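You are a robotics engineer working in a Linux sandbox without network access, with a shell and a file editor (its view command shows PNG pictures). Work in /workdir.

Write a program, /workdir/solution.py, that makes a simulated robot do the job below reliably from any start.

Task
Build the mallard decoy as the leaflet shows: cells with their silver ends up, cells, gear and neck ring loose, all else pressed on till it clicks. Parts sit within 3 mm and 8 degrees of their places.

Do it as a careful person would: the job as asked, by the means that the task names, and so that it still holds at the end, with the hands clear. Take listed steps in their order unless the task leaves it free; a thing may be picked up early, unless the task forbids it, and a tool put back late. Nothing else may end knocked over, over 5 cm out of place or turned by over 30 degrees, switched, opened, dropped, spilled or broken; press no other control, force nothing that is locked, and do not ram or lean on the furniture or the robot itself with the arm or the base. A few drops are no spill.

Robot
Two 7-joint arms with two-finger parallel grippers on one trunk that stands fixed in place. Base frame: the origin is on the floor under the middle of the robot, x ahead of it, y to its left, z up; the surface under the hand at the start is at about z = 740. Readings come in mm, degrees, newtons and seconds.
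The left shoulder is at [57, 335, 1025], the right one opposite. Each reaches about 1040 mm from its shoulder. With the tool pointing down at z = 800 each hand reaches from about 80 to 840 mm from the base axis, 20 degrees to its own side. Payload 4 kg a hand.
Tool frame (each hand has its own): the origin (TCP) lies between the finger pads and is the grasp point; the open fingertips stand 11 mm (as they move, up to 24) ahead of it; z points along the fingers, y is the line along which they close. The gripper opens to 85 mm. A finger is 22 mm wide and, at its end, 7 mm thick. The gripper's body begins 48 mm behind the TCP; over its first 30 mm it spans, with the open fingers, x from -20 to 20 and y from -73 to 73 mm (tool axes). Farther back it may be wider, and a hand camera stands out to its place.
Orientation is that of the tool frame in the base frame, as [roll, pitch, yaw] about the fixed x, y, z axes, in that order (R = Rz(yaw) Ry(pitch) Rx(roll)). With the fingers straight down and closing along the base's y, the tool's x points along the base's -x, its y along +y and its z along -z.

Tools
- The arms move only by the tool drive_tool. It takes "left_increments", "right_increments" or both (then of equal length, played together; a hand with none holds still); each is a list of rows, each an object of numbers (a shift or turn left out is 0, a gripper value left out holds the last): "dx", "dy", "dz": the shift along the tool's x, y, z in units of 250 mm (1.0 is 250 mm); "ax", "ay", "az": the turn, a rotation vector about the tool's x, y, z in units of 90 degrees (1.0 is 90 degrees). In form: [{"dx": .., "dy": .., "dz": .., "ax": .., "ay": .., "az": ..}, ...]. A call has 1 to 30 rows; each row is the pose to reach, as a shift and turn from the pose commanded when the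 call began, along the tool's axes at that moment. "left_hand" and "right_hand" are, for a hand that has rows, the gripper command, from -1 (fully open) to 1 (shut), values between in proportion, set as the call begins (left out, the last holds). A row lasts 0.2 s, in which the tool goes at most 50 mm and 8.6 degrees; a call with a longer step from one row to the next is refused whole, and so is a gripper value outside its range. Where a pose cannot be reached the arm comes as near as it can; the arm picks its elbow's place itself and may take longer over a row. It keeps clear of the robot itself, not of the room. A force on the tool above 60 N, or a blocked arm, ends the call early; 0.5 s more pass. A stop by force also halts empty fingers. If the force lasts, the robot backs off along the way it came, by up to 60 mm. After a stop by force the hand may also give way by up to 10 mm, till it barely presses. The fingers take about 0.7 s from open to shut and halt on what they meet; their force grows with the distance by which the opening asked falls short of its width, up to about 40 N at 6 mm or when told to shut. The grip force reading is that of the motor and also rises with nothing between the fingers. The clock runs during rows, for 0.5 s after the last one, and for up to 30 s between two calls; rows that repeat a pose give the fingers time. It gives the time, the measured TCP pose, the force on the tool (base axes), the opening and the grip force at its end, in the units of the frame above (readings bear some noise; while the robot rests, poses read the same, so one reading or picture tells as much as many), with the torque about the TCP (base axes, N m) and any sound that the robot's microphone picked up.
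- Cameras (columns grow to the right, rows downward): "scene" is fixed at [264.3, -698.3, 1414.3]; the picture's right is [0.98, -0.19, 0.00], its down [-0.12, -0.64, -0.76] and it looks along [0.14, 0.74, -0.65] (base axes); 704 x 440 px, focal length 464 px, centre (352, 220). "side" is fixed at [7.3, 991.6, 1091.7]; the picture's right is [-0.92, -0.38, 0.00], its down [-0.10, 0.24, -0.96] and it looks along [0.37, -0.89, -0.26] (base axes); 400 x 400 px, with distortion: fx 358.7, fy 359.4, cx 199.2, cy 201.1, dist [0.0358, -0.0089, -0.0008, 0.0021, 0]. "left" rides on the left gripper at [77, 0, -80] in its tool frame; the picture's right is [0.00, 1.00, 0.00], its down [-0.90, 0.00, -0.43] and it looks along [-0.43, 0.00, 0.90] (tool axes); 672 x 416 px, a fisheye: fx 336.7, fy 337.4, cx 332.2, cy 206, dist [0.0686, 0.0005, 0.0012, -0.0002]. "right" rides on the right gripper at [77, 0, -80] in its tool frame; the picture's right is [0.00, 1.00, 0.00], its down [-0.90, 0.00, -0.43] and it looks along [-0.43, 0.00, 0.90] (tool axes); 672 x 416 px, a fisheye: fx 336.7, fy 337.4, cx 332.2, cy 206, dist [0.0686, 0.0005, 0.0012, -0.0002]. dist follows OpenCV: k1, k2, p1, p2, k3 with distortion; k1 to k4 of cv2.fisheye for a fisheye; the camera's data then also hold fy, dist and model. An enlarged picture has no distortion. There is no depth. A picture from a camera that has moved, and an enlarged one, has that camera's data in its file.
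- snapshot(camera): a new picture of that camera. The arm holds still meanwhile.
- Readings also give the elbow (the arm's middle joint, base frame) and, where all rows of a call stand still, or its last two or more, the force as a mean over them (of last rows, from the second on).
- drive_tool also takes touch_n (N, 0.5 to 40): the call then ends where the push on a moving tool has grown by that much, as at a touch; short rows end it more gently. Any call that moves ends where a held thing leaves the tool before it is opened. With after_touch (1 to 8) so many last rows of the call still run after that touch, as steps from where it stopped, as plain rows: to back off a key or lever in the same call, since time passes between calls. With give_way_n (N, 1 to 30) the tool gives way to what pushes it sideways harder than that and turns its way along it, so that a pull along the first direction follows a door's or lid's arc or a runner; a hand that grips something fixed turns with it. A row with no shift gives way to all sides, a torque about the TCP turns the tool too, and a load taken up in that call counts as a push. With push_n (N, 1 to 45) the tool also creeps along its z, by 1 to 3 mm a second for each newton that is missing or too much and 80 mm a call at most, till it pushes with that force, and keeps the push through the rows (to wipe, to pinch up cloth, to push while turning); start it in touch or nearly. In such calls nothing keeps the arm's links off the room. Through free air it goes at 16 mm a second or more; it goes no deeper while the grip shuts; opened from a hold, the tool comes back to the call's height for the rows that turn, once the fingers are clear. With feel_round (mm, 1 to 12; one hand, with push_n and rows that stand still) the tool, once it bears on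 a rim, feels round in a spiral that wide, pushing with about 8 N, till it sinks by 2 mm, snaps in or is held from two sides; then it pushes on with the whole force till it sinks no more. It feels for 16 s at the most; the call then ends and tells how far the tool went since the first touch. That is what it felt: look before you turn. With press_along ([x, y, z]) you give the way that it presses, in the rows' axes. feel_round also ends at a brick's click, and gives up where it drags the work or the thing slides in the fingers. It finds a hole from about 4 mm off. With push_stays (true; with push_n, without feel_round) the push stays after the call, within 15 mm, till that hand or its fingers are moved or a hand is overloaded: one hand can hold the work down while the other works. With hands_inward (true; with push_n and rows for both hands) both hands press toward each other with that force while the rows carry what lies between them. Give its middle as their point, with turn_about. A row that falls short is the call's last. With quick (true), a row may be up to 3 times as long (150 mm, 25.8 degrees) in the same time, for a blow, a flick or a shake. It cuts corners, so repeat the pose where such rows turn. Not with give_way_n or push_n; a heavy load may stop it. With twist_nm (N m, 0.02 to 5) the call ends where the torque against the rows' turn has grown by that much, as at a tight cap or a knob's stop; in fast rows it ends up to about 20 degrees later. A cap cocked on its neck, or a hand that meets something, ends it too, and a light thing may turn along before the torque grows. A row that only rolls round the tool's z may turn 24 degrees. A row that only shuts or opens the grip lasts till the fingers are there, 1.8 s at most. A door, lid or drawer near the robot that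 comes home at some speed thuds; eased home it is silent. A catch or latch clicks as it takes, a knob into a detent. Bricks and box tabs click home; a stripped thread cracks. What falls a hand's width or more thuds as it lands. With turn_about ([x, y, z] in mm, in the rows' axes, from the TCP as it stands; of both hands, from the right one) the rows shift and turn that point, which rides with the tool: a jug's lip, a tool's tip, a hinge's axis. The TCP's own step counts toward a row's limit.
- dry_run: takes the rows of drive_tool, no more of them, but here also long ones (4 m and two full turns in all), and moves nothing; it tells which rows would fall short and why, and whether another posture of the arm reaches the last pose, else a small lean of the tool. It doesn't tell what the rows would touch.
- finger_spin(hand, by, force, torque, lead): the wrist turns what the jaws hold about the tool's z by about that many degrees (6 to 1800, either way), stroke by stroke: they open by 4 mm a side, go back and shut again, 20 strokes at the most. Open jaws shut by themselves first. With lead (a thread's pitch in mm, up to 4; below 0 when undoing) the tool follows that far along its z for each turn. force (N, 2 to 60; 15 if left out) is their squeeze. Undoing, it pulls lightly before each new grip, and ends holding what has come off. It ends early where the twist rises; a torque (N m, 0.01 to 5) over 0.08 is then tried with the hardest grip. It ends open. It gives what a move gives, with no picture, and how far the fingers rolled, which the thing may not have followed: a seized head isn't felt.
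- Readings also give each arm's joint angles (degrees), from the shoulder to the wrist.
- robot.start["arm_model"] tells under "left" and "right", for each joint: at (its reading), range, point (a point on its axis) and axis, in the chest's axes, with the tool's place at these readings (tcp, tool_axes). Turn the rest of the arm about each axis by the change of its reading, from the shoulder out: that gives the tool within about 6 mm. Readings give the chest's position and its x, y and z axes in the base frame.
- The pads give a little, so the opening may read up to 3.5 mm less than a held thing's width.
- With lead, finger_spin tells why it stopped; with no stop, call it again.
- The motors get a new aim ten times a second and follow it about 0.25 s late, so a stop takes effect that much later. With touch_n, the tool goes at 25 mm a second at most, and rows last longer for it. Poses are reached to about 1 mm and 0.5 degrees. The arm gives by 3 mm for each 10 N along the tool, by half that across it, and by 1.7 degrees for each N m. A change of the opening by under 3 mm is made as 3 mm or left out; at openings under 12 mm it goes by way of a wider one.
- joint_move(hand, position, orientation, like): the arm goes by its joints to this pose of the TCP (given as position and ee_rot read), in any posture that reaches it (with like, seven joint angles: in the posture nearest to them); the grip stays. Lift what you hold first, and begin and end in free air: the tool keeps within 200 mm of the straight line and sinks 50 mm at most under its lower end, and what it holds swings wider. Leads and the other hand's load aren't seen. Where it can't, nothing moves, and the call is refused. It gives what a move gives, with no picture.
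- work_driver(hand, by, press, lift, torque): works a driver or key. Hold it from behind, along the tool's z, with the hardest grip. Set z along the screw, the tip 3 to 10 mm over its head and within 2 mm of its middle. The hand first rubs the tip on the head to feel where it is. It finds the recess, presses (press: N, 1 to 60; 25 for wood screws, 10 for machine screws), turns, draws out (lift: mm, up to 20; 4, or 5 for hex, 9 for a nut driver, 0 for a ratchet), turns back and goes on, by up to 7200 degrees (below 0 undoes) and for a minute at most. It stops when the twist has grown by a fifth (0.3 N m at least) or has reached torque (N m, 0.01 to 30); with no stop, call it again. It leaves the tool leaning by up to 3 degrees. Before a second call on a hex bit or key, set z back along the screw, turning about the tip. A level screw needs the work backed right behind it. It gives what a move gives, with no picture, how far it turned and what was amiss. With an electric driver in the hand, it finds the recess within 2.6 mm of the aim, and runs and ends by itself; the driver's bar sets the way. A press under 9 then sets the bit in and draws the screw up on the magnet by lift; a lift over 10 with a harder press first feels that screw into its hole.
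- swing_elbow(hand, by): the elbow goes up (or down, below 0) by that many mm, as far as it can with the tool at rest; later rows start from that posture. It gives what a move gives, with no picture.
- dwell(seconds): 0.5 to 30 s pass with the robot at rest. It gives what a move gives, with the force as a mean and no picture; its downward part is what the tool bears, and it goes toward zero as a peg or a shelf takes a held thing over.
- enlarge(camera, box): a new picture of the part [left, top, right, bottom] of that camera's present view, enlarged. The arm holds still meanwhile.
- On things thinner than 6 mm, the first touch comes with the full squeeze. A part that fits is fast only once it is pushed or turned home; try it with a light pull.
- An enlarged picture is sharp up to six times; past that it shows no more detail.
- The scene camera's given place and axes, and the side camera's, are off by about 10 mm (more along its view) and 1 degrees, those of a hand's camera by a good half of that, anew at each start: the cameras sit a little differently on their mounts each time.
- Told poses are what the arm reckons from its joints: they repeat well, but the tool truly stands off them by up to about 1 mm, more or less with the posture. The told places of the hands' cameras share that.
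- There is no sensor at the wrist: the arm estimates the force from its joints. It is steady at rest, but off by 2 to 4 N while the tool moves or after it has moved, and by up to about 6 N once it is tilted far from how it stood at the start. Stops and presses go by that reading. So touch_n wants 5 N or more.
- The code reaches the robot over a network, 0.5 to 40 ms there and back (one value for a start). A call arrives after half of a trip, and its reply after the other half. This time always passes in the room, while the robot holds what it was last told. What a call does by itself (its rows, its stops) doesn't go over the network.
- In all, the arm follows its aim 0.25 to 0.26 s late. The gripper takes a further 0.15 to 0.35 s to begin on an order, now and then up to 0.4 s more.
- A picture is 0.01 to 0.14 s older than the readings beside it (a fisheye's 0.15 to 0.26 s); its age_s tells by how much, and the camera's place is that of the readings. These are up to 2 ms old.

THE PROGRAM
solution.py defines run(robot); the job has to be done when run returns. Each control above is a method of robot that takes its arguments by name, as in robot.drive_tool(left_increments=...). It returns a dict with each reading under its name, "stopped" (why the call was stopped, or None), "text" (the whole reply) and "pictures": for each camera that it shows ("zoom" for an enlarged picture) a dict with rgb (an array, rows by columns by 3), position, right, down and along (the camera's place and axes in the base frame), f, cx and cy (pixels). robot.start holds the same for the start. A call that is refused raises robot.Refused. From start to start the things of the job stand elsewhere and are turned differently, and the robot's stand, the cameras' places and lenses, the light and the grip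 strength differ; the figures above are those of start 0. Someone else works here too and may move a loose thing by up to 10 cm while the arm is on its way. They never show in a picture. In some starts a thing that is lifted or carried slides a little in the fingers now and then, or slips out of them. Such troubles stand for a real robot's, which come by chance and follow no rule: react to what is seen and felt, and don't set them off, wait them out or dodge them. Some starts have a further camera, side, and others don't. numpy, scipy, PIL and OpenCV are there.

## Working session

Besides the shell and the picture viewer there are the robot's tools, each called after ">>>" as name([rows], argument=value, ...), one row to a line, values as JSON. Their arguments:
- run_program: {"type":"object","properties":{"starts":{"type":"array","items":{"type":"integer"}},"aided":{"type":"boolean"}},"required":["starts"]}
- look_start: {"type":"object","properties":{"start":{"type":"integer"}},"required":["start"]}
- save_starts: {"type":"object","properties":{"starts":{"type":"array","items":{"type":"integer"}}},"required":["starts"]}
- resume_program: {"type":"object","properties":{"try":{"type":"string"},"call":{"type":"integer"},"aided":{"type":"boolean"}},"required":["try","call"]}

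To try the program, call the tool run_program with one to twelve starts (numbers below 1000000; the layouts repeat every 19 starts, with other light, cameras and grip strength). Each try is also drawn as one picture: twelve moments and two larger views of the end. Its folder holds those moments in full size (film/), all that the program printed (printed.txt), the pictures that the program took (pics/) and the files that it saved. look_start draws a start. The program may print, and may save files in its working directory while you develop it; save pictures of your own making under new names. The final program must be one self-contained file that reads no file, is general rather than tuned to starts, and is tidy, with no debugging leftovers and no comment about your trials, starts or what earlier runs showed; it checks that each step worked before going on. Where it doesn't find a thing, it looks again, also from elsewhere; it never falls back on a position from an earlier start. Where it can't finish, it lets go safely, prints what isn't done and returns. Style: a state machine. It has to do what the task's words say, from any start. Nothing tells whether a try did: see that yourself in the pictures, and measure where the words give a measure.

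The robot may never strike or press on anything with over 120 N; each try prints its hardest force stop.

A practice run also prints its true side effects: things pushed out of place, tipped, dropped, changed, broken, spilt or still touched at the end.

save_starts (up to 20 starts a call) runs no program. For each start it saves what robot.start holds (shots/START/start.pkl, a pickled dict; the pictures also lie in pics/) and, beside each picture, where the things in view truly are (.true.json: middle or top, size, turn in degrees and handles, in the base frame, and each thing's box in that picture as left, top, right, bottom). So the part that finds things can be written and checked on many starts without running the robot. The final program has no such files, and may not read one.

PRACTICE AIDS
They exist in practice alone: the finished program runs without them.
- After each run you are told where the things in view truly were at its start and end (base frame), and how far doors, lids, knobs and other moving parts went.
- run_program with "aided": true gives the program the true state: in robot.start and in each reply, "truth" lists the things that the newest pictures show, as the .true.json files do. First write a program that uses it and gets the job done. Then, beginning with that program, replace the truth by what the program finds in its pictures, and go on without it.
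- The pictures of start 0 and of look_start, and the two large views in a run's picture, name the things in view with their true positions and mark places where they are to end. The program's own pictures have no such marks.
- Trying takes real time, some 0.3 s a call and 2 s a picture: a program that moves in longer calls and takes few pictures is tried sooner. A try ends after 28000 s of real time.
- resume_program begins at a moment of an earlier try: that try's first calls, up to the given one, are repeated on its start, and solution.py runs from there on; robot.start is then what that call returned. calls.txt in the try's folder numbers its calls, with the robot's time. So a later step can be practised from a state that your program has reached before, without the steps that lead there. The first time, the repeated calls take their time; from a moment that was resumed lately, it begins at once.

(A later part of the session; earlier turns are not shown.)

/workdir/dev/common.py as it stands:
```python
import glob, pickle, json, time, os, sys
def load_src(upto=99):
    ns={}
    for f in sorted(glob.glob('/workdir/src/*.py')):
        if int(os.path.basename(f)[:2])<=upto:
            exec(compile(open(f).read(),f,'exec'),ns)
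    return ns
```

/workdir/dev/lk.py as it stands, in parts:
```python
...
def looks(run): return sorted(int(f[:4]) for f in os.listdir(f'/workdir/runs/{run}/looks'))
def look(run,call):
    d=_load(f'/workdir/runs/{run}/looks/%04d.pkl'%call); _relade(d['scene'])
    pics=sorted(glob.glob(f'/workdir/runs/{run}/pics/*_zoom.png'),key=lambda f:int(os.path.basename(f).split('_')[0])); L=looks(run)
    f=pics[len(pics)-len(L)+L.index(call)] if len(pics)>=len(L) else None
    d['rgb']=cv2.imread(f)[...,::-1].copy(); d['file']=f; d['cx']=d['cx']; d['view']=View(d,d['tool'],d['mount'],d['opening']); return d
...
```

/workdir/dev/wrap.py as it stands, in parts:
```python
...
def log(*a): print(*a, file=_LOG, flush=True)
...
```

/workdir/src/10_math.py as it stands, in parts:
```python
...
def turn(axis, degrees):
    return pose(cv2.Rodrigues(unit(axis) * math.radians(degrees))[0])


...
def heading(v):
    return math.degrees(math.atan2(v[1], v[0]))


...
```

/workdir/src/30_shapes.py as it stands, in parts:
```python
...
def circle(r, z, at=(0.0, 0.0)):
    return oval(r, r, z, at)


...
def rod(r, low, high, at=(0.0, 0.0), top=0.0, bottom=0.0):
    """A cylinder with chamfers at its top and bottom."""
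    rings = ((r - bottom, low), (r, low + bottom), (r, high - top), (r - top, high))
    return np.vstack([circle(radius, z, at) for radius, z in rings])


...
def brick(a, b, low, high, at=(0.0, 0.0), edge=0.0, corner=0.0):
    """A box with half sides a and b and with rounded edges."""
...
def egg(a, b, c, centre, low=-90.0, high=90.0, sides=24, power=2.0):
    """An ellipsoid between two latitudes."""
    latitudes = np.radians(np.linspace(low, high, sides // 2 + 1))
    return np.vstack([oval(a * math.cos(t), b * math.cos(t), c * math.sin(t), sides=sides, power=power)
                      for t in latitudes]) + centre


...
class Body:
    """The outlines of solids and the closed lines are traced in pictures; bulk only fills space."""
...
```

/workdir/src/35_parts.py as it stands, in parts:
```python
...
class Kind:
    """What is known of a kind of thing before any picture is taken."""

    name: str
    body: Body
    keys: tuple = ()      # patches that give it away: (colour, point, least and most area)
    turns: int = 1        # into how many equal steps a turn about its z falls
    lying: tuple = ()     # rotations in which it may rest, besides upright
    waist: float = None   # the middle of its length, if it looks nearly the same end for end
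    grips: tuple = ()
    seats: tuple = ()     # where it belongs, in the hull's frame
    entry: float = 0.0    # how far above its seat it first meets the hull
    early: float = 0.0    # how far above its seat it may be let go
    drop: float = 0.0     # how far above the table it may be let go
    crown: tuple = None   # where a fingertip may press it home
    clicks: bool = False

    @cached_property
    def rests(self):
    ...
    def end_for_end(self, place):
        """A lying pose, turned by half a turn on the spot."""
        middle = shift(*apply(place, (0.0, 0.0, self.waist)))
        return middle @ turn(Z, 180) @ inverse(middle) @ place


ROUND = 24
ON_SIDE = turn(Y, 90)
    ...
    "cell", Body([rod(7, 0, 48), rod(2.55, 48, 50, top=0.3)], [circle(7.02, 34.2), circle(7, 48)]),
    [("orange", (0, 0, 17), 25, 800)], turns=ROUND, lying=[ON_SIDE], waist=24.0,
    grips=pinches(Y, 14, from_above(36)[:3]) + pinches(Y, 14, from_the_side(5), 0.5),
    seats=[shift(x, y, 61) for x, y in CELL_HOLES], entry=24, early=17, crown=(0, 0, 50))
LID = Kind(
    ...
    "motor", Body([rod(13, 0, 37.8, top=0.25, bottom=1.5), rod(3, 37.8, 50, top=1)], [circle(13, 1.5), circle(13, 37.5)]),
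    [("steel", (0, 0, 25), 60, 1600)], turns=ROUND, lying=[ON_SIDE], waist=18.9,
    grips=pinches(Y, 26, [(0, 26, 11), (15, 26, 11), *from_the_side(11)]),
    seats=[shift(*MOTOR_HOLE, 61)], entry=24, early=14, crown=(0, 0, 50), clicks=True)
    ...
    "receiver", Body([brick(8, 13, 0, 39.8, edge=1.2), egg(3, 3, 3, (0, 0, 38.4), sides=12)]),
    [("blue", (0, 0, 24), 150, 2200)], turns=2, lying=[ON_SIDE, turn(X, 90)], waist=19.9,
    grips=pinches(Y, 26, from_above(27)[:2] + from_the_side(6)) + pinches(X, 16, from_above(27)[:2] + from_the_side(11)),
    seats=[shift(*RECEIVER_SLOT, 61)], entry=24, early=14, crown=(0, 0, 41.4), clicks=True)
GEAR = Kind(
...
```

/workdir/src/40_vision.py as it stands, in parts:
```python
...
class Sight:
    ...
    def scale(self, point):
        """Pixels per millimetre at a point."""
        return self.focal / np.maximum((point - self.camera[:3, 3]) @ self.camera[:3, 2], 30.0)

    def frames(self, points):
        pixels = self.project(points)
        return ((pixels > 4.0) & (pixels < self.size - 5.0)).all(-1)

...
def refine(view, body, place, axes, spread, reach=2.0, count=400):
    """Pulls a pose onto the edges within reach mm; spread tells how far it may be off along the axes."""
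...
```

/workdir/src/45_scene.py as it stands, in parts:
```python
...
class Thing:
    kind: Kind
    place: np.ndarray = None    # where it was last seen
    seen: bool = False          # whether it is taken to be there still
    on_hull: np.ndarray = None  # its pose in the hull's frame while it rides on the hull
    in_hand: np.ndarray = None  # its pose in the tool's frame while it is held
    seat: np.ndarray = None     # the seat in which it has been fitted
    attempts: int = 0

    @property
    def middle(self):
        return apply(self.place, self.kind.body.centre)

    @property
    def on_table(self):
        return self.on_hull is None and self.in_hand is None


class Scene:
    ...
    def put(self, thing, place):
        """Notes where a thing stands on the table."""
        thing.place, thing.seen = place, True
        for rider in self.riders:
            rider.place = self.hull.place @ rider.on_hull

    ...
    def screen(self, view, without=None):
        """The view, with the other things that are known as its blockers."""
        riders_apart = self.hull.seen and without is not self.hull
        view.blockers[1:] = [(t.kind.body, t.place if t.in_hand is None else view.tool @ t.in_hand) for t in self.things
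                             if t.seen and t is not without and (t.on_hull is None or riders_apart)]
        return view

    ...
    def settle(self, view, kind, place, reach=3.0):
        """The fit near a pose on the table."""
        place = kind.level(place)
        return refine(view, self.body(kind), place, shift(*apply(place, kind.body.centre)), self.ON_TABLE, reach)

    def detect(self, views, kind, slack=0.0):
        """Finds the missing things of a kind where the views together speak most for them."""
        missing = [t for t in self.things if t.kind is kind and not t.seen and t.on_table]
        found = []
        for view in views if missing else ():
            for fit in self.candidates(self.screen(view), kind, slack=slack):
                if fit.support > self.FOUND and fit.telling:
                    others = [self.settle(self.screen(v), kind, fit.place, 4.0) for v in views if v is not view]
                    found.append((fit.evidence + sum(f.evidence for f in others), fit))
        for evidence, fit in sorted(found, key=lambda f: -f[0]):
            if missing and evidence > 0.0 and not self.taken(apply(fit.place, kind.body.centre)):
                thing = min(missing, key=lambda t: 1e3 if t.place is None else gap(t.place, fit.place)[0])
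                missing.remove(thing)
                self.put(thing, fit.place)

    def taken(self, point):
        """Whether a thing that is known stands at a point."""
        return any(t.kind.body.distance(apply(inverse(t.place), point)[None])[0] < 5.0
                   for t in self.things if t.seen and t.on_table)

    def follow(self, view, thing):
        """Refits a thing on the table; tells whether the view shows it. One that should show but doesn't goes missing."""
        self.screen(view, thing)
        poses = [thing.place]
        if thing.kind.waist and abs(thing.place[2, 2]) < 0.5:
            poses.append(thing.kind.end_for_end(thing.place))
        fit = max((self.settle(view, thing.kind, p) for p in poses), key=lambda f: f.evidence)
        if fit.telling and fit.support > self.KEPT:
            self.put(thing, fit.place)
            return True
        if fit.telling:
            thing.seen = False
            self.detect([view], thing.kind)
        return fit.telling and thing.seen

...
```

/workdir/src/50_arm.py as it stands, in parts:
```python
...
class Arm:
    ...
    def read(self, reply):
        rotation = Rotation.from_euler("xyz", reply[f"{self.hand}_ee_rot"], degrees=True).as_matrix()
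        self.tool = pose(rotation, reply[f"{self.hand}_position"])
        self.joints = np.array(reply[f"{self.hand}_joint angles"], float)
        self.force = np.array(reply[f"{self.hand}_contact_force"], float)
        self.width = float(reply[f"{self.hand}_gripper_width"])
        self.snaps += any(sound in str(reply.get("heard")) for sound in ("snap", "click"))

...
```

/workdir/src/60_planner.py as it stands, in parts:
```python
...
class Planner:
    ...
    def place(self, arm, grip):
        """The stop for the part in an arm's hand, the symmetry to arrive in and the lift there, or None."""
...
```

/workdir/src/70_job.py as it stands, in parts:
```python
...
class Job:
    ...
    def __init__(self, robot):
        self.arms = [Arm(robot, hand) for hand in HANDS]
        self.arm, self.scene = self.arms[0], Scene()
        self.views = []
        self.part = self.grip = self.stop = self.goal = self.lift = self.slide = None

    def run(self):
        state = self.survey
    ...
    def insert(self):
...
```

```bash
cd /workdir && cat dev/wrap.py dev/x1.py dev/lk.py dev/lg.sh dev/build.sh; ls runs
```

```text
# ======================= development wrapper (not part of the final file) =======================
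import pickle, time, os, io, traceback, json
np.set_printoptions(precision=2, suppress=True, linewidth=220)
_LOG = open('log.txt', 'a'); _T0 = time.time(); _CPU0 = time.process_time()
def log(*a): print(*a, file=_LOG, flush=True)
_G = globals()
_KINDS = {k.name: k for k in (HULL, BLOCK, TIN, LEAFLET, *[k for s in STEPS for k in s])}
_IDS = {}
for _n, _k in _KINDS.items():
    _IDS[('kind', _n)] = _k; _IDS[('body', _n)] = _k.body
    for _i, _s in enumerate(_k.seats): _IDS[('seat', _n, _i)] = _s
for _n in ('Job', 'Arm', 'Scene', 'Thing', 'Stop', 'Grip', 'Kinematics', 'Fit'): _IDS[('class', _n)] = _G[_n]
_REV = {id(v): k for k, v in _IDS.items()}
class _P(pickle.Pickler):
    def persistent_id(self, o):
        if isinstance(o, _Spy): return ('robot',)
        if id(o) in _REV: return _REV[id(o)]
        if isinstance(o, (Body, View, Terrain)): return ('none',)
class _U(pickle.Unpickler):
    robot = None
    def persistent_load(self, k): return self.robot if k == ('robot',) else None if k == ('none',) else _IDS[k]
def _dump(o, f):
    with open(f, 'wb') as h: _P(h).dump(o)
def _load(f, robot=None):
    u = _U(open(f, 'rb')); u.robot = robot; return u.load()
def _relade(scene):
    scene.laden_hull = HULL.body.carrying([(t.kind.body, t.on_hull) for t in scene.riders])
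class _Spy:
    def __init__(self, robot, calls=0):
        self._r, self.calls, self.start, self.Refused, self.clock, self.truth = robot, calls, robot.start, robot.Refused, robot.start['clock'], None
    def __getattr__(self, name):
        f = getattr(self._r, name)
        def call(**k):
            try: r = f(**k)
            except self.Refused as e:
                log('   REFUSED', name, e); raise
            self.calls += 1; self.clock = r.get('clock', self.clock)
            if r.get('truth'): self.truth = r['truth']
            if name in ('drive_tool', 'joint_move'):
                h = k.get('hand') or ('left' if 'left_increments' in k else 'right')
                extra = [l for l in r['text'].split('\n') if not l.startswith(('left', 'right', 'clock', 'chest', 'stopped')) and l.strip()]
                log('   %d %s %s n%d' % (self.calls, name[0], h[0], len(k.get(h + '_increments', ()))), 'T' if 'touch_n' in k else '', np.array(r[h + '_position']), 'F', np.array(r[h + '_contact_force']),
                    'w', r[h + '_gripper_width'], (r['stopped'] or '')[:90], [e[:160] for e in extra] or '')
            return r
        return call
_refine = refine
_last = {}
def _spyfit(name):
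    f = getattr(Scene, name)
    def g(self, view, thing, *a):
        t = self.hull if name == 'follow_hull' else thing
        before = t.in_hand if name == 'follow_load' else t.place
        fits = []
        def r(*a, **k):
            fits.append(_refine(*a, **k)); return fits[-1]
        old = _G['refine']; _G['refine'] = r
        try: out = f(self, view, thing, *a)
        finally: _G['refine'] = old
        after = t.in_hand if name == 'follow_load' else t.place
        d = np.r_[after[:3, 3] - before[:3, 3], to_step(after @ inverse(before))[3:]]
        if name == 'follow_rider': d = to_step(inverse(_last['job'].stop.place @ _last['job'].goal) @ t.on_hull)
        log('    ', name, t.kind.name, out, d, ' '.join('%.2f/%.2f/%.0f' % (x.support, x.share, x.length) for x in fits[:4]))
        return out
    setattr(Scene, name, g)
for _n in ('follow', 'follow_hull', 'follow_load', 'follow_rider'): _spyfit(_n)
_photo = Arm.photograph
def _photograph(self, point, radius):
    v = _photo(self, point, radius); job = _last['job']; os.makedirs('looks', exist_ok=True)
    _dump(dict(scene=job.scene, tool=v.tool, mount=self.mount, hand=self.hand, opening=round(self.width), f=v.focal, cx=v.middle[0] + .5, cy=v.middle[1] + .5,
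               state=_last['state'], part=job.part, point=point, stop=job.stop, goal=job.goal, truth=self.robot.truth), 'looks/%04d.pkl' % self.robot.calls)
    log('   %d look r%.0f' % (self.robot.calls, radius), point)
    return v
Arm.photograph = _photograph
_feel = Arm.feel
def _feel2(self, goal, *a, **k):
    out = _feel(self, goal, *a, **k); job = _last['job']
    if self.load is not None and job.stop is not None and _last['state'] not in ('carry', 'choose', 'grasp'):
        log('     felt: height %.1f' % job.height(), 'off', (self.tool - job.placing(0))[:2, 3])
    return out
Arm.feel = _feel2
_press = Arm.press
def _press2(self, *a, **k):
    out = _press(self, *a, **k); job = _last['job']
    log('     pressed', out, 'height %.1f' % job.height() if self.load is not None else '')
    return out
Arm.press = _press2
def run(robot):
    spy = _Spy(robot); name = 'survey'
    if robot.start['clock'] < 1: job = Job(spy)
    else:
        cands = [f for f in sorted(os.listdir(RESUME[0] + '/states')) if int(f[:4]) == RESUME[1]]
        job, name = _load(RESUME[0] + '/states/' + cands[0], spy); spy.calls = RESUME[1]; _relade(job.scene); [a.__dict__.setdefault('snaps', 0) for a in job.arms]; log('resumed', cands[0])
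    _last['job'] = job; os.makedirs('states', exist_ok=True); state = getattr(job, name); n = 0; t = time.process_time()
    try:
        while state is not None:
            name = _last['state'] = state.__name__; n += 1
            if HOOK: state = HOOK(job, state) or state; name = _last['state'] = state.__name__
            _dump((job, name), 'states/%04d_%03d_%s.pkl' % (spy.calls, n, name))
            log('%s %s call %d clock %.0f real %.0f cpu %.0f' % (name.upper(), job.part.kind.name if job.part else '', spy.calls, spy.clock, time.time() - _T0, time.process_time() - _CPU0),
                '%s w%d lean %.0f' % (job.arm.hand, job.grip.width, angle_between((job.part.place @ job.grip.tool)[:3, 2], -Z)) if name == 'approach' else
                'lift %.1f' % job.lift if name in ('insert', 'set_down') else '')
            state = state()
    except Exception:
        log(traceback.format_exc()); print(traceback.format_exc()[-700:])
    print('done', sum(p.seat is not None for p in job.scene.parts), 'attempts', [p.attempts for p in job.scene.parts], 'clock %.0f real %.0f cpu %.0f' % (spy.clock, time.time() - _T0, time.process_time() - _CPU0))
RESUME = None
HOOK = None
RESUME=('/workdir/runs/011_start5',158)
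def HOOK(job, state):
    if state.__name__ == 'press' and getattr(job,'_n',None) is job.part: 
        job.part.seat=job.stop.place; log('HOOK: taken as fitted'); return job.choose
    if state.__name__ == 'press': job._n=job.part
    if job.part is not None and job.part.attempts > 6 and job.arm.load is None and state.__name__ == 'choose': return job.give_up
# helpers to replay looks: L=look(run,call) -> dict with view, scene
import sys; sys.path.insert(0,'/workdir/dev')
from common import *
_ns=load_src(89); os.chdir('/tmp'); exec(compile(open('/workdir/dev/wrap.py').read().split('_refine = refine')[0],'wrap','exec'),_ns); os.chdir('/workdir'); globals().update(_ns)
np.set_printoptions(precision=2,suppress=True,linewidth=200)
_load=_ns['_load']; _relade=_ns['_relade']
def looks(run): return sorted(int(f[:4]) for f in os.listdir(f'/workdir/runs/{run}/looks'))
def look(run,call):
    d=_load(f'/workdir/runs/{run}/looks/%04d.pkl'%call); _relade(d['scene'])
    pics=sorted(glob.glob(f'/workdir/runs/{run}/pics/*_zoom.png'),key=lambda f:int(os.path.basename(f).split('_')[0])); L=looks(run)
    f=pics[len(pics)-len(L)+L.index(call)] if len(pics)>=len(L) else None
    d['rgb']=cv2.imread(f)[...,::-1].copy(); d['file']=f; d['cx']=d['cx']; d['view']=View(d,d['tool'],d['mount'],d['opening']); return d
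def overlay(view,items,n=1500,z=1.0,crop=False,draw=True):
    im=cv2.resize(view.rgb[...,::-1],None,fx=z,fy=z,interpolation=cv2.INTER_CUBIC); allp=[]
    for body,place in items:
        if not len(body.vertices): continue
        pts,nm,*_=trace(view,body,place,n)
        for u,v in (view.project(pts)+.5)*z-.5:
            if draw: cv2.circle(im,(int(round(u)),int(round(v))),0,(255,0,255),-1)
            allp.append((u,v))
    if crop and allp:
        a=np.array(allp); c=(a.min(0)+a.max(0))/2; r=(a.max(0)-a.min(0)).max()/2+20
        im=cv2.getRectSubPix(im,(int(2*r),int(2*r)),tuple(c))
    return im
def sheet(ims,out='/workdir/view/a.png',cols=3,size=500):
    ims=[cv2.resize(i,(size,size),interpolation=cv2.INTER_AREA if i.shape[0]>size else cv2.INTER_CUBIC) for i in ims]
    while len(ims)%cols: ims.append(np.zeros_like(ims[0]))
    cv2.imwrite(out,np.vstack([np.hstack(ims[i:i+cols]) for i in range(0,len(ims),cols)]))
def whole(d,n=500):
    v,sc=d['view'],d['scene']; im=v.rgb[...,::-1].copy()
    for t in sc.things:
        if t.place is None or t is sc.leaflet: continue
        sc.screen(v,t); pts=trace(v,sc.body(t.kind),t.place if t.in_hand is None else v.tool@t.in_hand,n)[0]
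        for u,w in v.project(pts): cv2.circle(im,(int(round(u)),int(round(w))),0,(255,0,255) if t.seen else (0,255,0),-1)
    return im
if __name__=='__main__':
    run=sys.argv[1]; ims=[]
    for c in sys.argv[2:]:
        d=look(run,abs(int(c))); im=whole(d) if int(c)>0 else d['rgb'][...,::-1].copy(); cv2.putText(im,'%s %s'%(c,d['state']),(4,20),0,.7,(255,0,0),2); ims.append(im)
    sheet(ims,cols=min(len(ims),2 if len(ims)<=4 else 3),size=672 if len(ims)<=4 else 480)
#!/bin/bash
# lg.sh run from-pattern [n] : log without the idle follows
sed -n "/$2/,\$p" runs/$1/log.txt | grep -v "False \[0. 0. 0. 0. 0. 0.\] 0.00" | cut -c1-${W:-200} | head -${3:-60}
#!/bin/bash
# build.sh [extra.py]  -> solution.py with the dev wrapper; build.sh final -> without
cd /workdir
if [ "$1" = final ]; then cat src/*.py > solution.py; else cat src/*.py dev/wrap.py $1 > solution.py; fi
python -c "import ast;ast.parse(open('/workdir/solution.py').read())" && wc -l solution.py
002_start1
003_start1
004_start3
005_start3
006_start3
007_start3
008_start3
009_start3
010_start0
010_start1
010_start11
010_start2
010_start4
010_start6
011_start5
012_start5
013_start5
```

```bash
cd /workdir && dev/lg.sh 013_start5 "resumed" 70; ls runs/013_start5/looks runs/009_start3 | head -80
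```

```text
resumed 0158_038_insert.pkl
INSERT cell lid call 158 clock 247 real 1 cpu 0 lift 0.0
   159 d l n2  [615.3  52.8 904.3] F [-1.7 -1.6 -1. ] w 48.8  
   160 d l n4 T [615.6  53.4 884.8] F [-1.6 -0.1 -0.2] w 48.8  
     felt: height 15.7 off [0.18 0.12]
   162 look r75 [615.69  53.23 849.96]
     follow_load cell lid True [-0.18  0.09  0.52 -0.64 -1.29  0.01] 0.88/0.76/147 0.88/0.76/149 0.88/0.76/147
     follow_hull hull True [-0.09 -0.18 -0.08  0.   -0.02 -0.06] 0.89/0.46/1270
   163 d l n2  [615.4  52.9 881.4] F [-2.  -1.3 -0.8] w 48.8  
   164 d l n5 T [615.8  53.8 873.1] F [-2.2 -0.9  0. ] w 48.8 stopped in row 5 (left hand): the force on the tool changed by as much as was asked; the c 
     felt: height 3.6 off [0.38 0.29]
   165 d l n2  [615.5  53.3 869.7] F [-2.4 -1.2  0.6] w 48.8  
   166 d l n2  [615.5  53.1 869.5] F [-4.  -0.2  6. ] w 48.8  
   167 d l n2  [615.4  53.1 869.2] F [-4.5  0.1 11.1] w 48.8  
   168 d l n2  [615.7  53.4 869.3] F [-6.3  1.6 17.2] w 48.8  
   169 d l n2  [615.   53.4 868.5] F [-4.8  0.4 21.6] w 48.8  ['heard: snap']
   170 d l n2  [615.   53.3 868.5] F [-0.9 -1.9 -2. ] w 48.8  
     pressed None height -1.0
RELEASE cell lid call 170 clock 259 real 20 cpu 1 
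   171 d l n1  [615.2  53.2 869.5] F [-1.1 -0.9 -0.3] w 58.1  
   172 d l n3  [615.7  53.3 886.9] F [-1.5 -0.5 -1. ] w 58.1  
CHECK cell lid call 172 clock 262 real 23 cpu 1 
   173 d l n3  [632.1  72.2 979.1] F [-1.4 -0.6 -2.1] w 58.1  
   175 look r115 [615.55  53.02 849.39]
     follow hull True [ 0.01  0.23 -0.04 -0.    0.02  0.02] 0.87/0.89/2092
     follow receiver True [-0.15  0.01 -0.31 -0.   -0.   -0.05] 0.81/1.00/133 0.79/1.00/140
     follow_rider cell lid True [ 0.08 -0.03 -1.46 -0.34  0.25  0.09] 0.96/1.00/204 0.96/1.00/206 0.96/1.00/205 0.96/1.00/204
CHOOSE cell lid call 175 clock 264 real 26 cpu 1 
APPROACH receiver call 175 clock 264 real 26 cpu 2 left w26 lean 0
   176 d l n24  [734.3 267.9 900.5] F [-1.5 -0.9 -0.5] w 35.2  
   177 d l n3  [741.  287.8 895.5] F [-1.2 -0.9 -1.7] w 35.2  
   179 look r105 [748.85 311.77 765.04]
     follow receiver True [  12.     37.72    0.19    0.01   -0.   -179.9 ] 0.87/1.00/139 0.88/1.00/136
CHOOSE receiver call 179 clock 273 real 33 cpu 2 
APPROACH receiver call 179 clock 273 real 34 cpu 3 left w26 lean 30
   180 d l n24  [729.8 255.5 893. ] F [-0.8 -1.5 -0.8] w 35.2  
   182 look r105 [743.45 297.06 767.59]
     follow receiver True [-11.68 -37.34  -0.64  -0.     0.   179.97] 0.90/1.00/138 0.95/1.00/131
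CHOOSE receiver call 182 clock 280 real 40 cpu 3 
APPROACH receiver call 182 clock 280 real 41 cpu 4 left w26 lean 0
   183 d l n24  [741.4 288.1 894.7] F [-1.3  0.1 -0.4] w 35.2  
   185 look r105 [749.15 312.16 764.59]
     follow receiver True [  11.75   37.29    0.56    0.     -0.   -179.96] 0.85/1.00/139 0.87/1.00/136
CHOOSE receiver call 185 clock 288 real 48 cpu 4 
APPROACH receiver call 185 clock 288 real 49 cpu 5 left w26 lean 30
   186 d l n24  [729.8 255.5 892.1] F [-1.2  0.  -0.1] w 35.2  
   188 look r105 [743.53 297.01 767.51]
     follow receiver True [-11.78 -37.15  -0.53  -0.     0.   179.92] 0.90/1.00/138 0.96/1.00/131
CHOOSE receiver call 188 clock 295 real 55 cpu 5 
APPROACH receiver call 188 clock 295 real 56 cpu 6 left w26 lean 0
   189 d l n24  [741.4 288.5 894.4] F [-0.3 -0.4 -1.9] w 35.2  
   191 look r105 [749.13 312.3  764.62]
     follow receiver True [  11.71   37.08    0.75    0.      0.   -179.89] 0.87/1.00/139 0.88/1.00/136
CHOOSE receiver call 191 clock 302 real 62 cpu 6 
APPROACH receiver call 191 clock 302 real 63 cpu 7 left w26 lean 30
   192 d l n24  [730.6 255.2 893.5] F [-1.5 -0.1 -1.4] w 35.2  
   194 look r105 [743.47 296.94 767.73]
     follow receiver True [-11.6  -37.48  -0.57  -0.01  -0.01 179.97] 0.89/1.00/138 0.94/1.00/131
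CHOOSE receiver call 194 clock 310 real 70 cpu 7 
APPROACH receiver call 194 clock 310 real 71 cpu 8 left w26 lean 0
   195 d l n24  [741.4 288.3 895. ] F [-1.7 -1.4 -2.2] w 35.2  
   197 look r105 [749.2  311.92 764.8 ]
     follow receiver True [ 11.68  37.64   0.43  -0.01  -0.01 179.92] 0.80/1.00/139 0.81/1.00/136
GIVE_UP receiver call 197 clock 317 real 77 cpu 8 
FINISH receiver call 197 clock 317 real 77 cpu 8 
   198 d l n12  [ 380.   499.6 1090.9] F [-0.8 -0.9  0. ] w 35.2  
   199 d r n1  [ 379.8 -499.7 1089.5] F [-1.2 -0.3  1.1] w 85.1  
runs/009_start3:
back0.pkl
back0.png
back1.pkl
back1.png
back2.pkl
back2.png
back3.pkl
back3.png
calls.txt
cell0.pkl
cell0.png
cell1.pkl
cell1.png
film
film.png
gear0.pkl
gear0.png
gear1.pkl
gear1.png
gear2.pkl
gear2.png
hand_flat16.pkl
hand_flat16.png
hand_flat16.tool
hand_flat50.pkl
hand_flat50.png
hand_flat50.tool
hand_flat85.pkl
hand_flat85.png
hand_flat85.tool
hand_flatall.pkl
hand_flatall.png
hand_flatall.tool
hand_side16.pkl
hand_side16.png
hand_side16.tool
hand_side50.pkl
hand_side50.png
hand_side50.tool
hand_side85.pkl
hand_side85.png
hand_side85.tool
hand_sideall.pkl
hand_sideall.png
hand_sideall.tool
head0.pkl
head0.png
head1.pkl
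head1.png
head2.pkl
head2.png
head3.pkl
head3.png
head4.pkl
head4.png
hull0.pkl
hull0.png
hull1.pkl
hull1.png
hull2.pkl
hull2.png
hull3.pkl
hull3.png
hull4.pkl
hull4.png
hull5.pkl
hull5.png
left0.pkl
left0.png
left1.pkl
left1.png
left2.pkl
left2.png
left3.pkl
left3.png
lid0.pkl
lid0.png
lid1.pkl
lid1.png
```

View /workdir/start0/pics/000_scene.png

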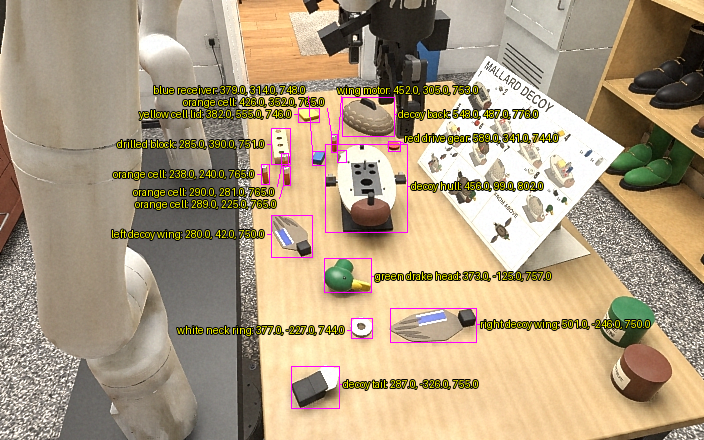

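```bash
cd /workdir && ls runs/009_start3 | grep -E "motor|recei|recv" ; cat dev/m2.py; python dev/m2.py view/a.png 3 0.7 $(ls runs/009_start3/*.png | grep -E "motor|rec")
```

```text
motor0.pkl
motor0.png
motor1.pkl
motor1.png
motor2.pkl
motor2.png
receiver0.pkl
receiver0.png
receiver1.pkl
receiver1.png
receiver2.pkl
receiver2.png
receiver3.pkl
receiver3.png
import sys,cv2,numpy as np
out=sys.argv[1]; cols=int(sys.argv[2]); sc=float(sys.argv[3]); fs=sys.argv[4:]
ims=[cv2.resize(cv2.imread(f),None,fx=sc,fy=sc,interpolation=cv2.INTER_AREA) for f in fs]
h=max(i.shape[0] for i in ims); w=max(i.shape[1] for i in ims)
rows=(len(ims)+cols-1)//cols; M=np.zeros((rows*h,cols*w,3),np.uint8)
for k,(i,f) in enumerate(zip(ims,fs)):
    i=i.copy(); cv2.putText(i,f[-28:],(2,11),0,.4,(255,0,255),1)
    M[k//cols*h:k//cols*h+i.shape[0],k%cols*w:k%cols*w+i.shape[1]]=i
cv2.imwrite(out,M)
```

View /workdir/view/a.png

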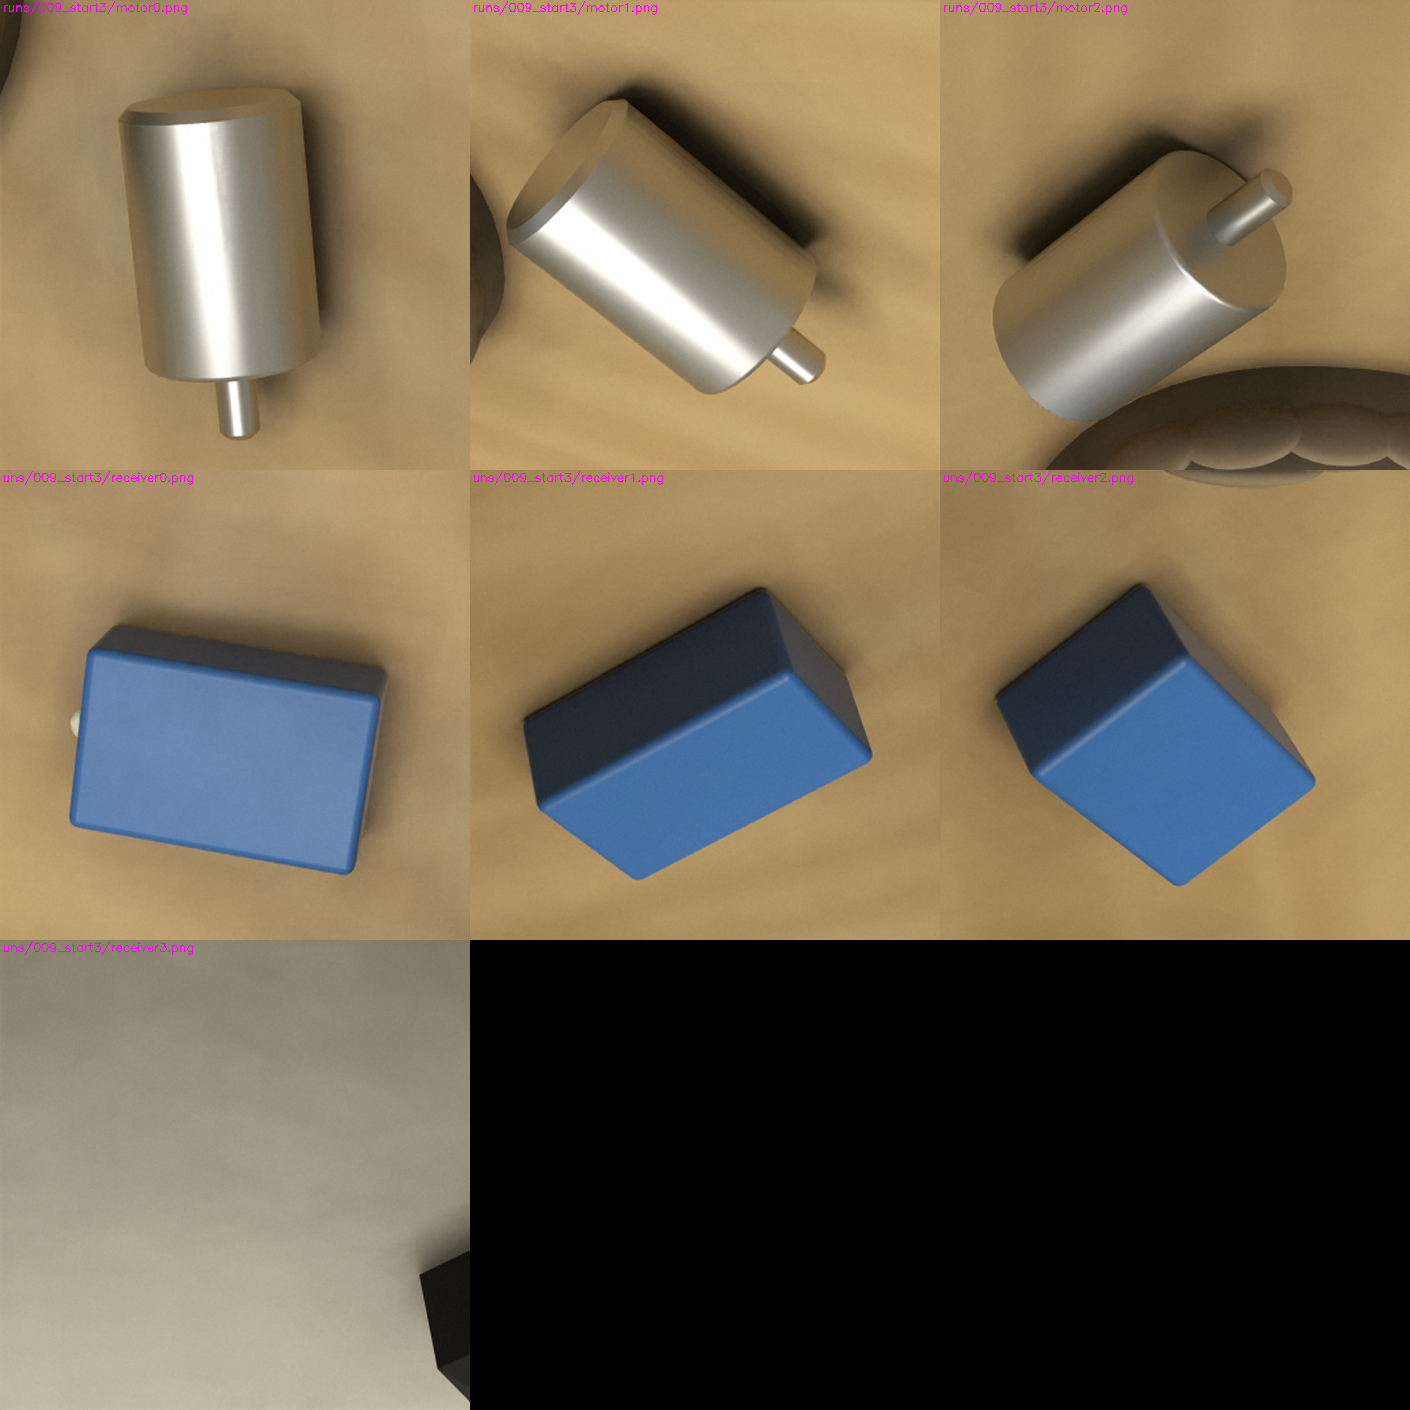

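```bash
cd /workdir && python - <<'E'
import re
p='src/35_parts.py'; s=open(p).read()
s=s.replace('''    waist: float = None   # the middle of its length, if it looks nearly the same end for end
''','''    waist: float = None   # the middle of its length, if it looks nearly the same end for end
    token: Body = None    # what marks its upper end then
''')
s=s.replace('''turns=ROUND, lying=[ON_SIDE], waist=24.0,
''','''turns=ROUND, lying=[ON_SIDE],
    waist=24.0, token=Body([rod(2.55, 48, 50, top=0.3)], [circle(7.02, 34.2)], [rod(7, 0, 48)]),
''')
s=s.replace('''turns=ROUND, lying=[ON_SIDE], waist=18.9,
''','''turns=ROUND, lying=[ON_SIDE],
    waist=18.9, token=Body([rod(3, 37.8, 50, top=1)], bulk=[rod(13, 0, 37.8)]),
''')
s=s.replace('''turns=2, lying=[ON_SIDE, turn(X, 90)], waist=19.9,
''','''turns=2, lying=[ON_SIDE, turn(X, 90)],
    waist=19.9, token=Body([egg(3, 3, 3, (0, 0, 38.4), 28, sides=16)], bulk=[brick(8, 13, 0, 39.7, edge=1.2)]),
''')
open(p,'w').write(s)
E
cat dev/common.py; cat > dev/t11.py <<'E'
import sys; sys.path.insert(0,'/workdir/dev')
from lk import *
for run in ('011_start5','013_start5'):
  for c in looks(run):
    d=look(run,c); v,sc=d['view'],d['scene']
    for t in sc.parts:
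        if t.kind.token and t.seen and t.on_table and abs(t.place[2,2])<.5 and v.frames(t.middle):
            sc.screen(v,t); f=sc.settle(v,t.kind,t.place)
            if not f.telling: continue
            out=[]
            for p in (f.place,t.kind.end_for_end(f.place)):
                g=refine(v,t.kind.token,p,p,(.3,.3,.3,.1,.1,.1),.8,120); out.append('%.2f/%.0f=%.1f'%(g.support,g.length,g.evidence))
            print(run,c,t.kind.name,'scale %.1f'%v.scale(t.middle),'%.2f'%f.support,'head %.0f'%heading(t.place[:,2]),*out)
E
python dev/t11.py
```

```text
import glob, pickle, json, time, os, sys
def load_src(upto=99):
    ns={}
    for f in sorted(glob.glob('/workdir/src/*.py')):
        if int(os.path.basename(f)[:2])<=upto:
            exec(compile(open(f).read(),f,'exec'),ns)
    return ns
011_start5 39 motor scale 2.0 0.58 head 79 0.52/21=1.6 0.12/35=-11.7
011_start5 49 receiver scale 1.2 0.95 head 72 0.00/0=-0.0 0.10/16=-5.4
011_start5 95 motor scale 2.1 0.55 head 80 0.42/36=-1.1 0.01/19=-8.3
011_start5 123 motor scale 2.1 0.67 head 81 0.41/35=-1.3 0.02/9=-3.9
011_start5 162 receiver scale 1.5 0.95 head 72 0.00/0=-0.0 0.06/17=-6.5
011_start5 186 receiver scale 1.4 0.81 head 72 0.00/0=-0.0 0.04/15=-6.2
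011_start5 207 receiver scale 1.5 0.92 head 72 0.00/0=-0.0 0.03/15=-6.4
011_start5 229 receiver scale 1.5 0.93 head 72 0.00/0=-0.0 0.16/15=-4.4
011_start5 251 receiver scale 1.5 0.94 head 72 0.00/0=-0.0 0.12/15=-5.0
011_start5 272 receiver scale 1.5 0.93 head 72 0.00/0=-0.0 0.13/15=-4.9
011_start5 294 receiver scale 1.5 0.93 head 72 0.00/0=-0.0 0.08/15=-5.6
011_start5 316 receiver scale 1.5 0.92 head 72 0.00/0=-0.0 0.04/15=-6.3
011_start5 337 receiver scale 1.5 0.93 head 72 0.00/0=-0.0 0.04/15=-6.2
011_start5 359 receiver scale 1.5 0.89 head 72 0.00/0=-0.0 0.09/15=-5.4
013_start5 162 receiver scale 1.5 0.95 head 72 0.00/0=-0.0 0.13/17=-5.4
013_start5 175 receiver scale 1.4 0.81 head 72 0.00/0=-0.0 0.16/15=-4.3
013_start5 179 receiver scale 2.8 0.87 head 72 0.41/12=-0.5 0.00/0=-0.0
013_start5 182 receiver scale 2.7 0.90 head -108 0.06/15=-5.9 0.00/0=-0.0
013_start5 185 receiver scale 2.8 0.85 head 72 0.39/12=-0.7 0.00/0=-0.0
013_start5 188 receiver scale 2.7 0.90 head -108 0.04/15=-6.1 0.00/0=-0.0
013_start5 191 receiver scale 2.8 0.87 head 72 0.41/12=-0.5 0.00/0=-0.0
013_start5 194 receiver scale 2.7 0.89 head -108 0.04/15=-6.1 0.00/0=-0.0
013_start5 197 receiver scale 2.8 0.80 head 72 0.43/12=-0.3 0.00/0=-0.0
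```

```bash
cd /workdir && python - <<'E'
p='src/45_scene.py'; s=open(p).read()
s=s.replace('''    attempts: int = 0

    @property
    def middle''','''    conviction: float = 0.0     # how much speaks for the way round that it is taken to lie
    attempts: int = 0

    @property
    def middle''')
s=s.replace('''                self.put(thing, fit.place)

    def taken''','''                self.put(thing, fit.place)
                thing.conviction = 0.0
                for view in views:
                    self.tell_ends(self.screen(view, thing), thing)

    def tell_ends(self, view, thing):
        """Turns a lying thing end for end in the mind where the views of its token speak for that."""
        kind = thing.kind
        if kind.token is None or abs(thing.place[2, 2]) > 0.5:
            return
        turned = kind.end_for_end(thing.place)
        for sign, place in ((1.0, thing.place), (-1.0, turned)):
            fit = refine(view, kind.token, place, place, (0.3, 0.3, 0.3, 0.1, 0.1, 0.1), 0.8, 120)
            thing.conviction += sign * (fit.support - 0.27) * fit.length * view.scale(thing.middle)
        if thing.conviction < 0.0:
            self.put(thing, turned)
            thing.conviction *= -1.0

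    def taken''')
s=s.replace('''        self.screen(view, thing)
        poses = [thing.place]
        if thing.kind.waist and abs(thing.place[2, 2]) < 0.5:
            poses.append(thing.kind.end_for_end(thing.place))
        fit = max((self.settle(view, thing.kind, p) for p in poses), key=lambda f: f.evidence)
        if fit.telling and fit.support > self.KEPT:
            self.put(thing, fit.place)
            return True
''','''        fit = self.settle(self.screen(view, thing), thing.kind, thing.place)
        if fit.telling and fit.support > self.KEPT:
            self.put(thing, fit.place)
            self.tell_ends(view, thing)
            return True
''')
open(p,'w').write(s)
p='src/70_job.py'; s=open(p).read()
s=s.replace('''self.lift = self.slide = None
''','''self.lift = self.slide = None
        self.clicked = False
''')
open(p,'w').write(s)
E
ls runs/013_start5/states | head -8
cat > dev/x1.py <<'E'
RESUME=('/workdir/runs/013_start5',175)
def HOOK(job, state):
    if state.__name__ == 'press' and getattr(job,'_n',None) is job.part: 
        job.part.seat=job.stop.place; log('HOOK: taken as fitted'); return job.choose
    if state.__name__ == 'press': job._n=job.part
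    if job.part is not None and job.part.attempts > 6 and job.arm.load is None and state.__name__ == 'choose': return job.give_up
E
dev/build.sh dev/x1.py
```

```text
0158_001_insert.pkl
0170_002_release.pkl
0172_003_check.pkl
0175_004_choose.pkl
0175_005_approach.pkl
0179_006_choose.pkl
0179_007_approach.pkl
0182_008_choose.pkl
1855 solution.py
```

>>> resume_program(try="013_start5", call=175, aided=true)

```text
start 5: the program ran to its end; ended at 502 s after 165 calls; force stops 0; side effects: none; picture: runs/014_start5/film.png
truly, at the start (base frame, mm): decoy hull middle [590.0, 77.0, 802.0], turned 136.0 degrees; orange cell middle [438.0, 293.0, 765.0], turned -115.0 degrees; orange cell middle [480.0, 322.0, 765.0], turned -94.0 degrees; orange cell middle [338.0, 433.0, 765.0], turned 81.0 degrees; orange cell middle [422.0, 408.0, 765.0], turned 139.0 degrees; red drive gear middle [394.0, 127.0, 744.0], turned -107.0 degrees; white neck ring middle [465.0, -243.0, 744.0], turned 165.0 degrees; yellow cell lid middle [586.0, 509.0, 746.0], turned 4.0 degrees; wing motor middle [327.0, 346.0, 753.0], turned 81.0 degrees; blue receiver middle [748.0, 311.0, 748.0], turned -108.0 degrees; decoy back middle [605.0, 340.0, 776.0], turned -90.0 degrees; green drake head middle [620.0, -149.0, 757.0], turned 25.0 degrees; decoy tail middle [505.0, -413.0, 755.0], turned -14.0 degrees; left decoy wing middle [667.0, -302.0, 750.0], turned -89.0 degrees; right decoy wing middle [443.0, -158.0, 750.0], turned -82.0 degrees; drilled block middle [385.0, 290.0, 751.0], turned -90.0 degrees
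truly, at the end (base frame, mm): decoy hull middle [590.0, 77.0, 802.0], turned 136.0 degrees; orange cell middle [635.0, 55.0, 826.0], turned 95.0 degrees; orange cell middle [614.0, 33.0, 826.0], turned 153.0 degrees; orange cell middle [617.0, 73.0, 826.0], turned 125.0 degrees; orange cell middle [594.0, 51.0, 826.0], turned 118.0 degrees; red drive gear middle [394.0, 127.0, 744.0], turned -107.0 degrees; white neck ring middle [465.0, -243.0, 744.0], turned 165.0 degrees; yellow cell lid middle [615.0, 53.0, 849.0], turned 136.0 degrees; wing motor middle [327.0, 346.0, 753.0], turned 81.0 degrees; blue receiver middle [556.0, 110.0, 821.0], turned 136.0 degrees; decoy back middle [605.0, 340.0, 776.0], turned -90.0 degrees; green drake head middle [620.0, -149.0, 757.0], turned 25.0 degrees; decoy tail middle [505.0, -413.0, 755.0], turned -14.0 degrees; left decoy wing middle [667.0, -302.0, 750.0], turned -89.0 degrees; right decoy wing middle [443.0, -158.0, 750.0], turned -82.0 degrees; drilled block middle [385.0, 290.0, 751.0], turned -90.0 degrees
Not done: motor, receiver, gear, back, neck ring, tail, head, left wing, right wing
done 5 attempts [1, 1, 1, 1, 1, 0, 3, 0, 0, 0, 0, 0, 0, 0] clock 502 real 253 cpu 12
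```

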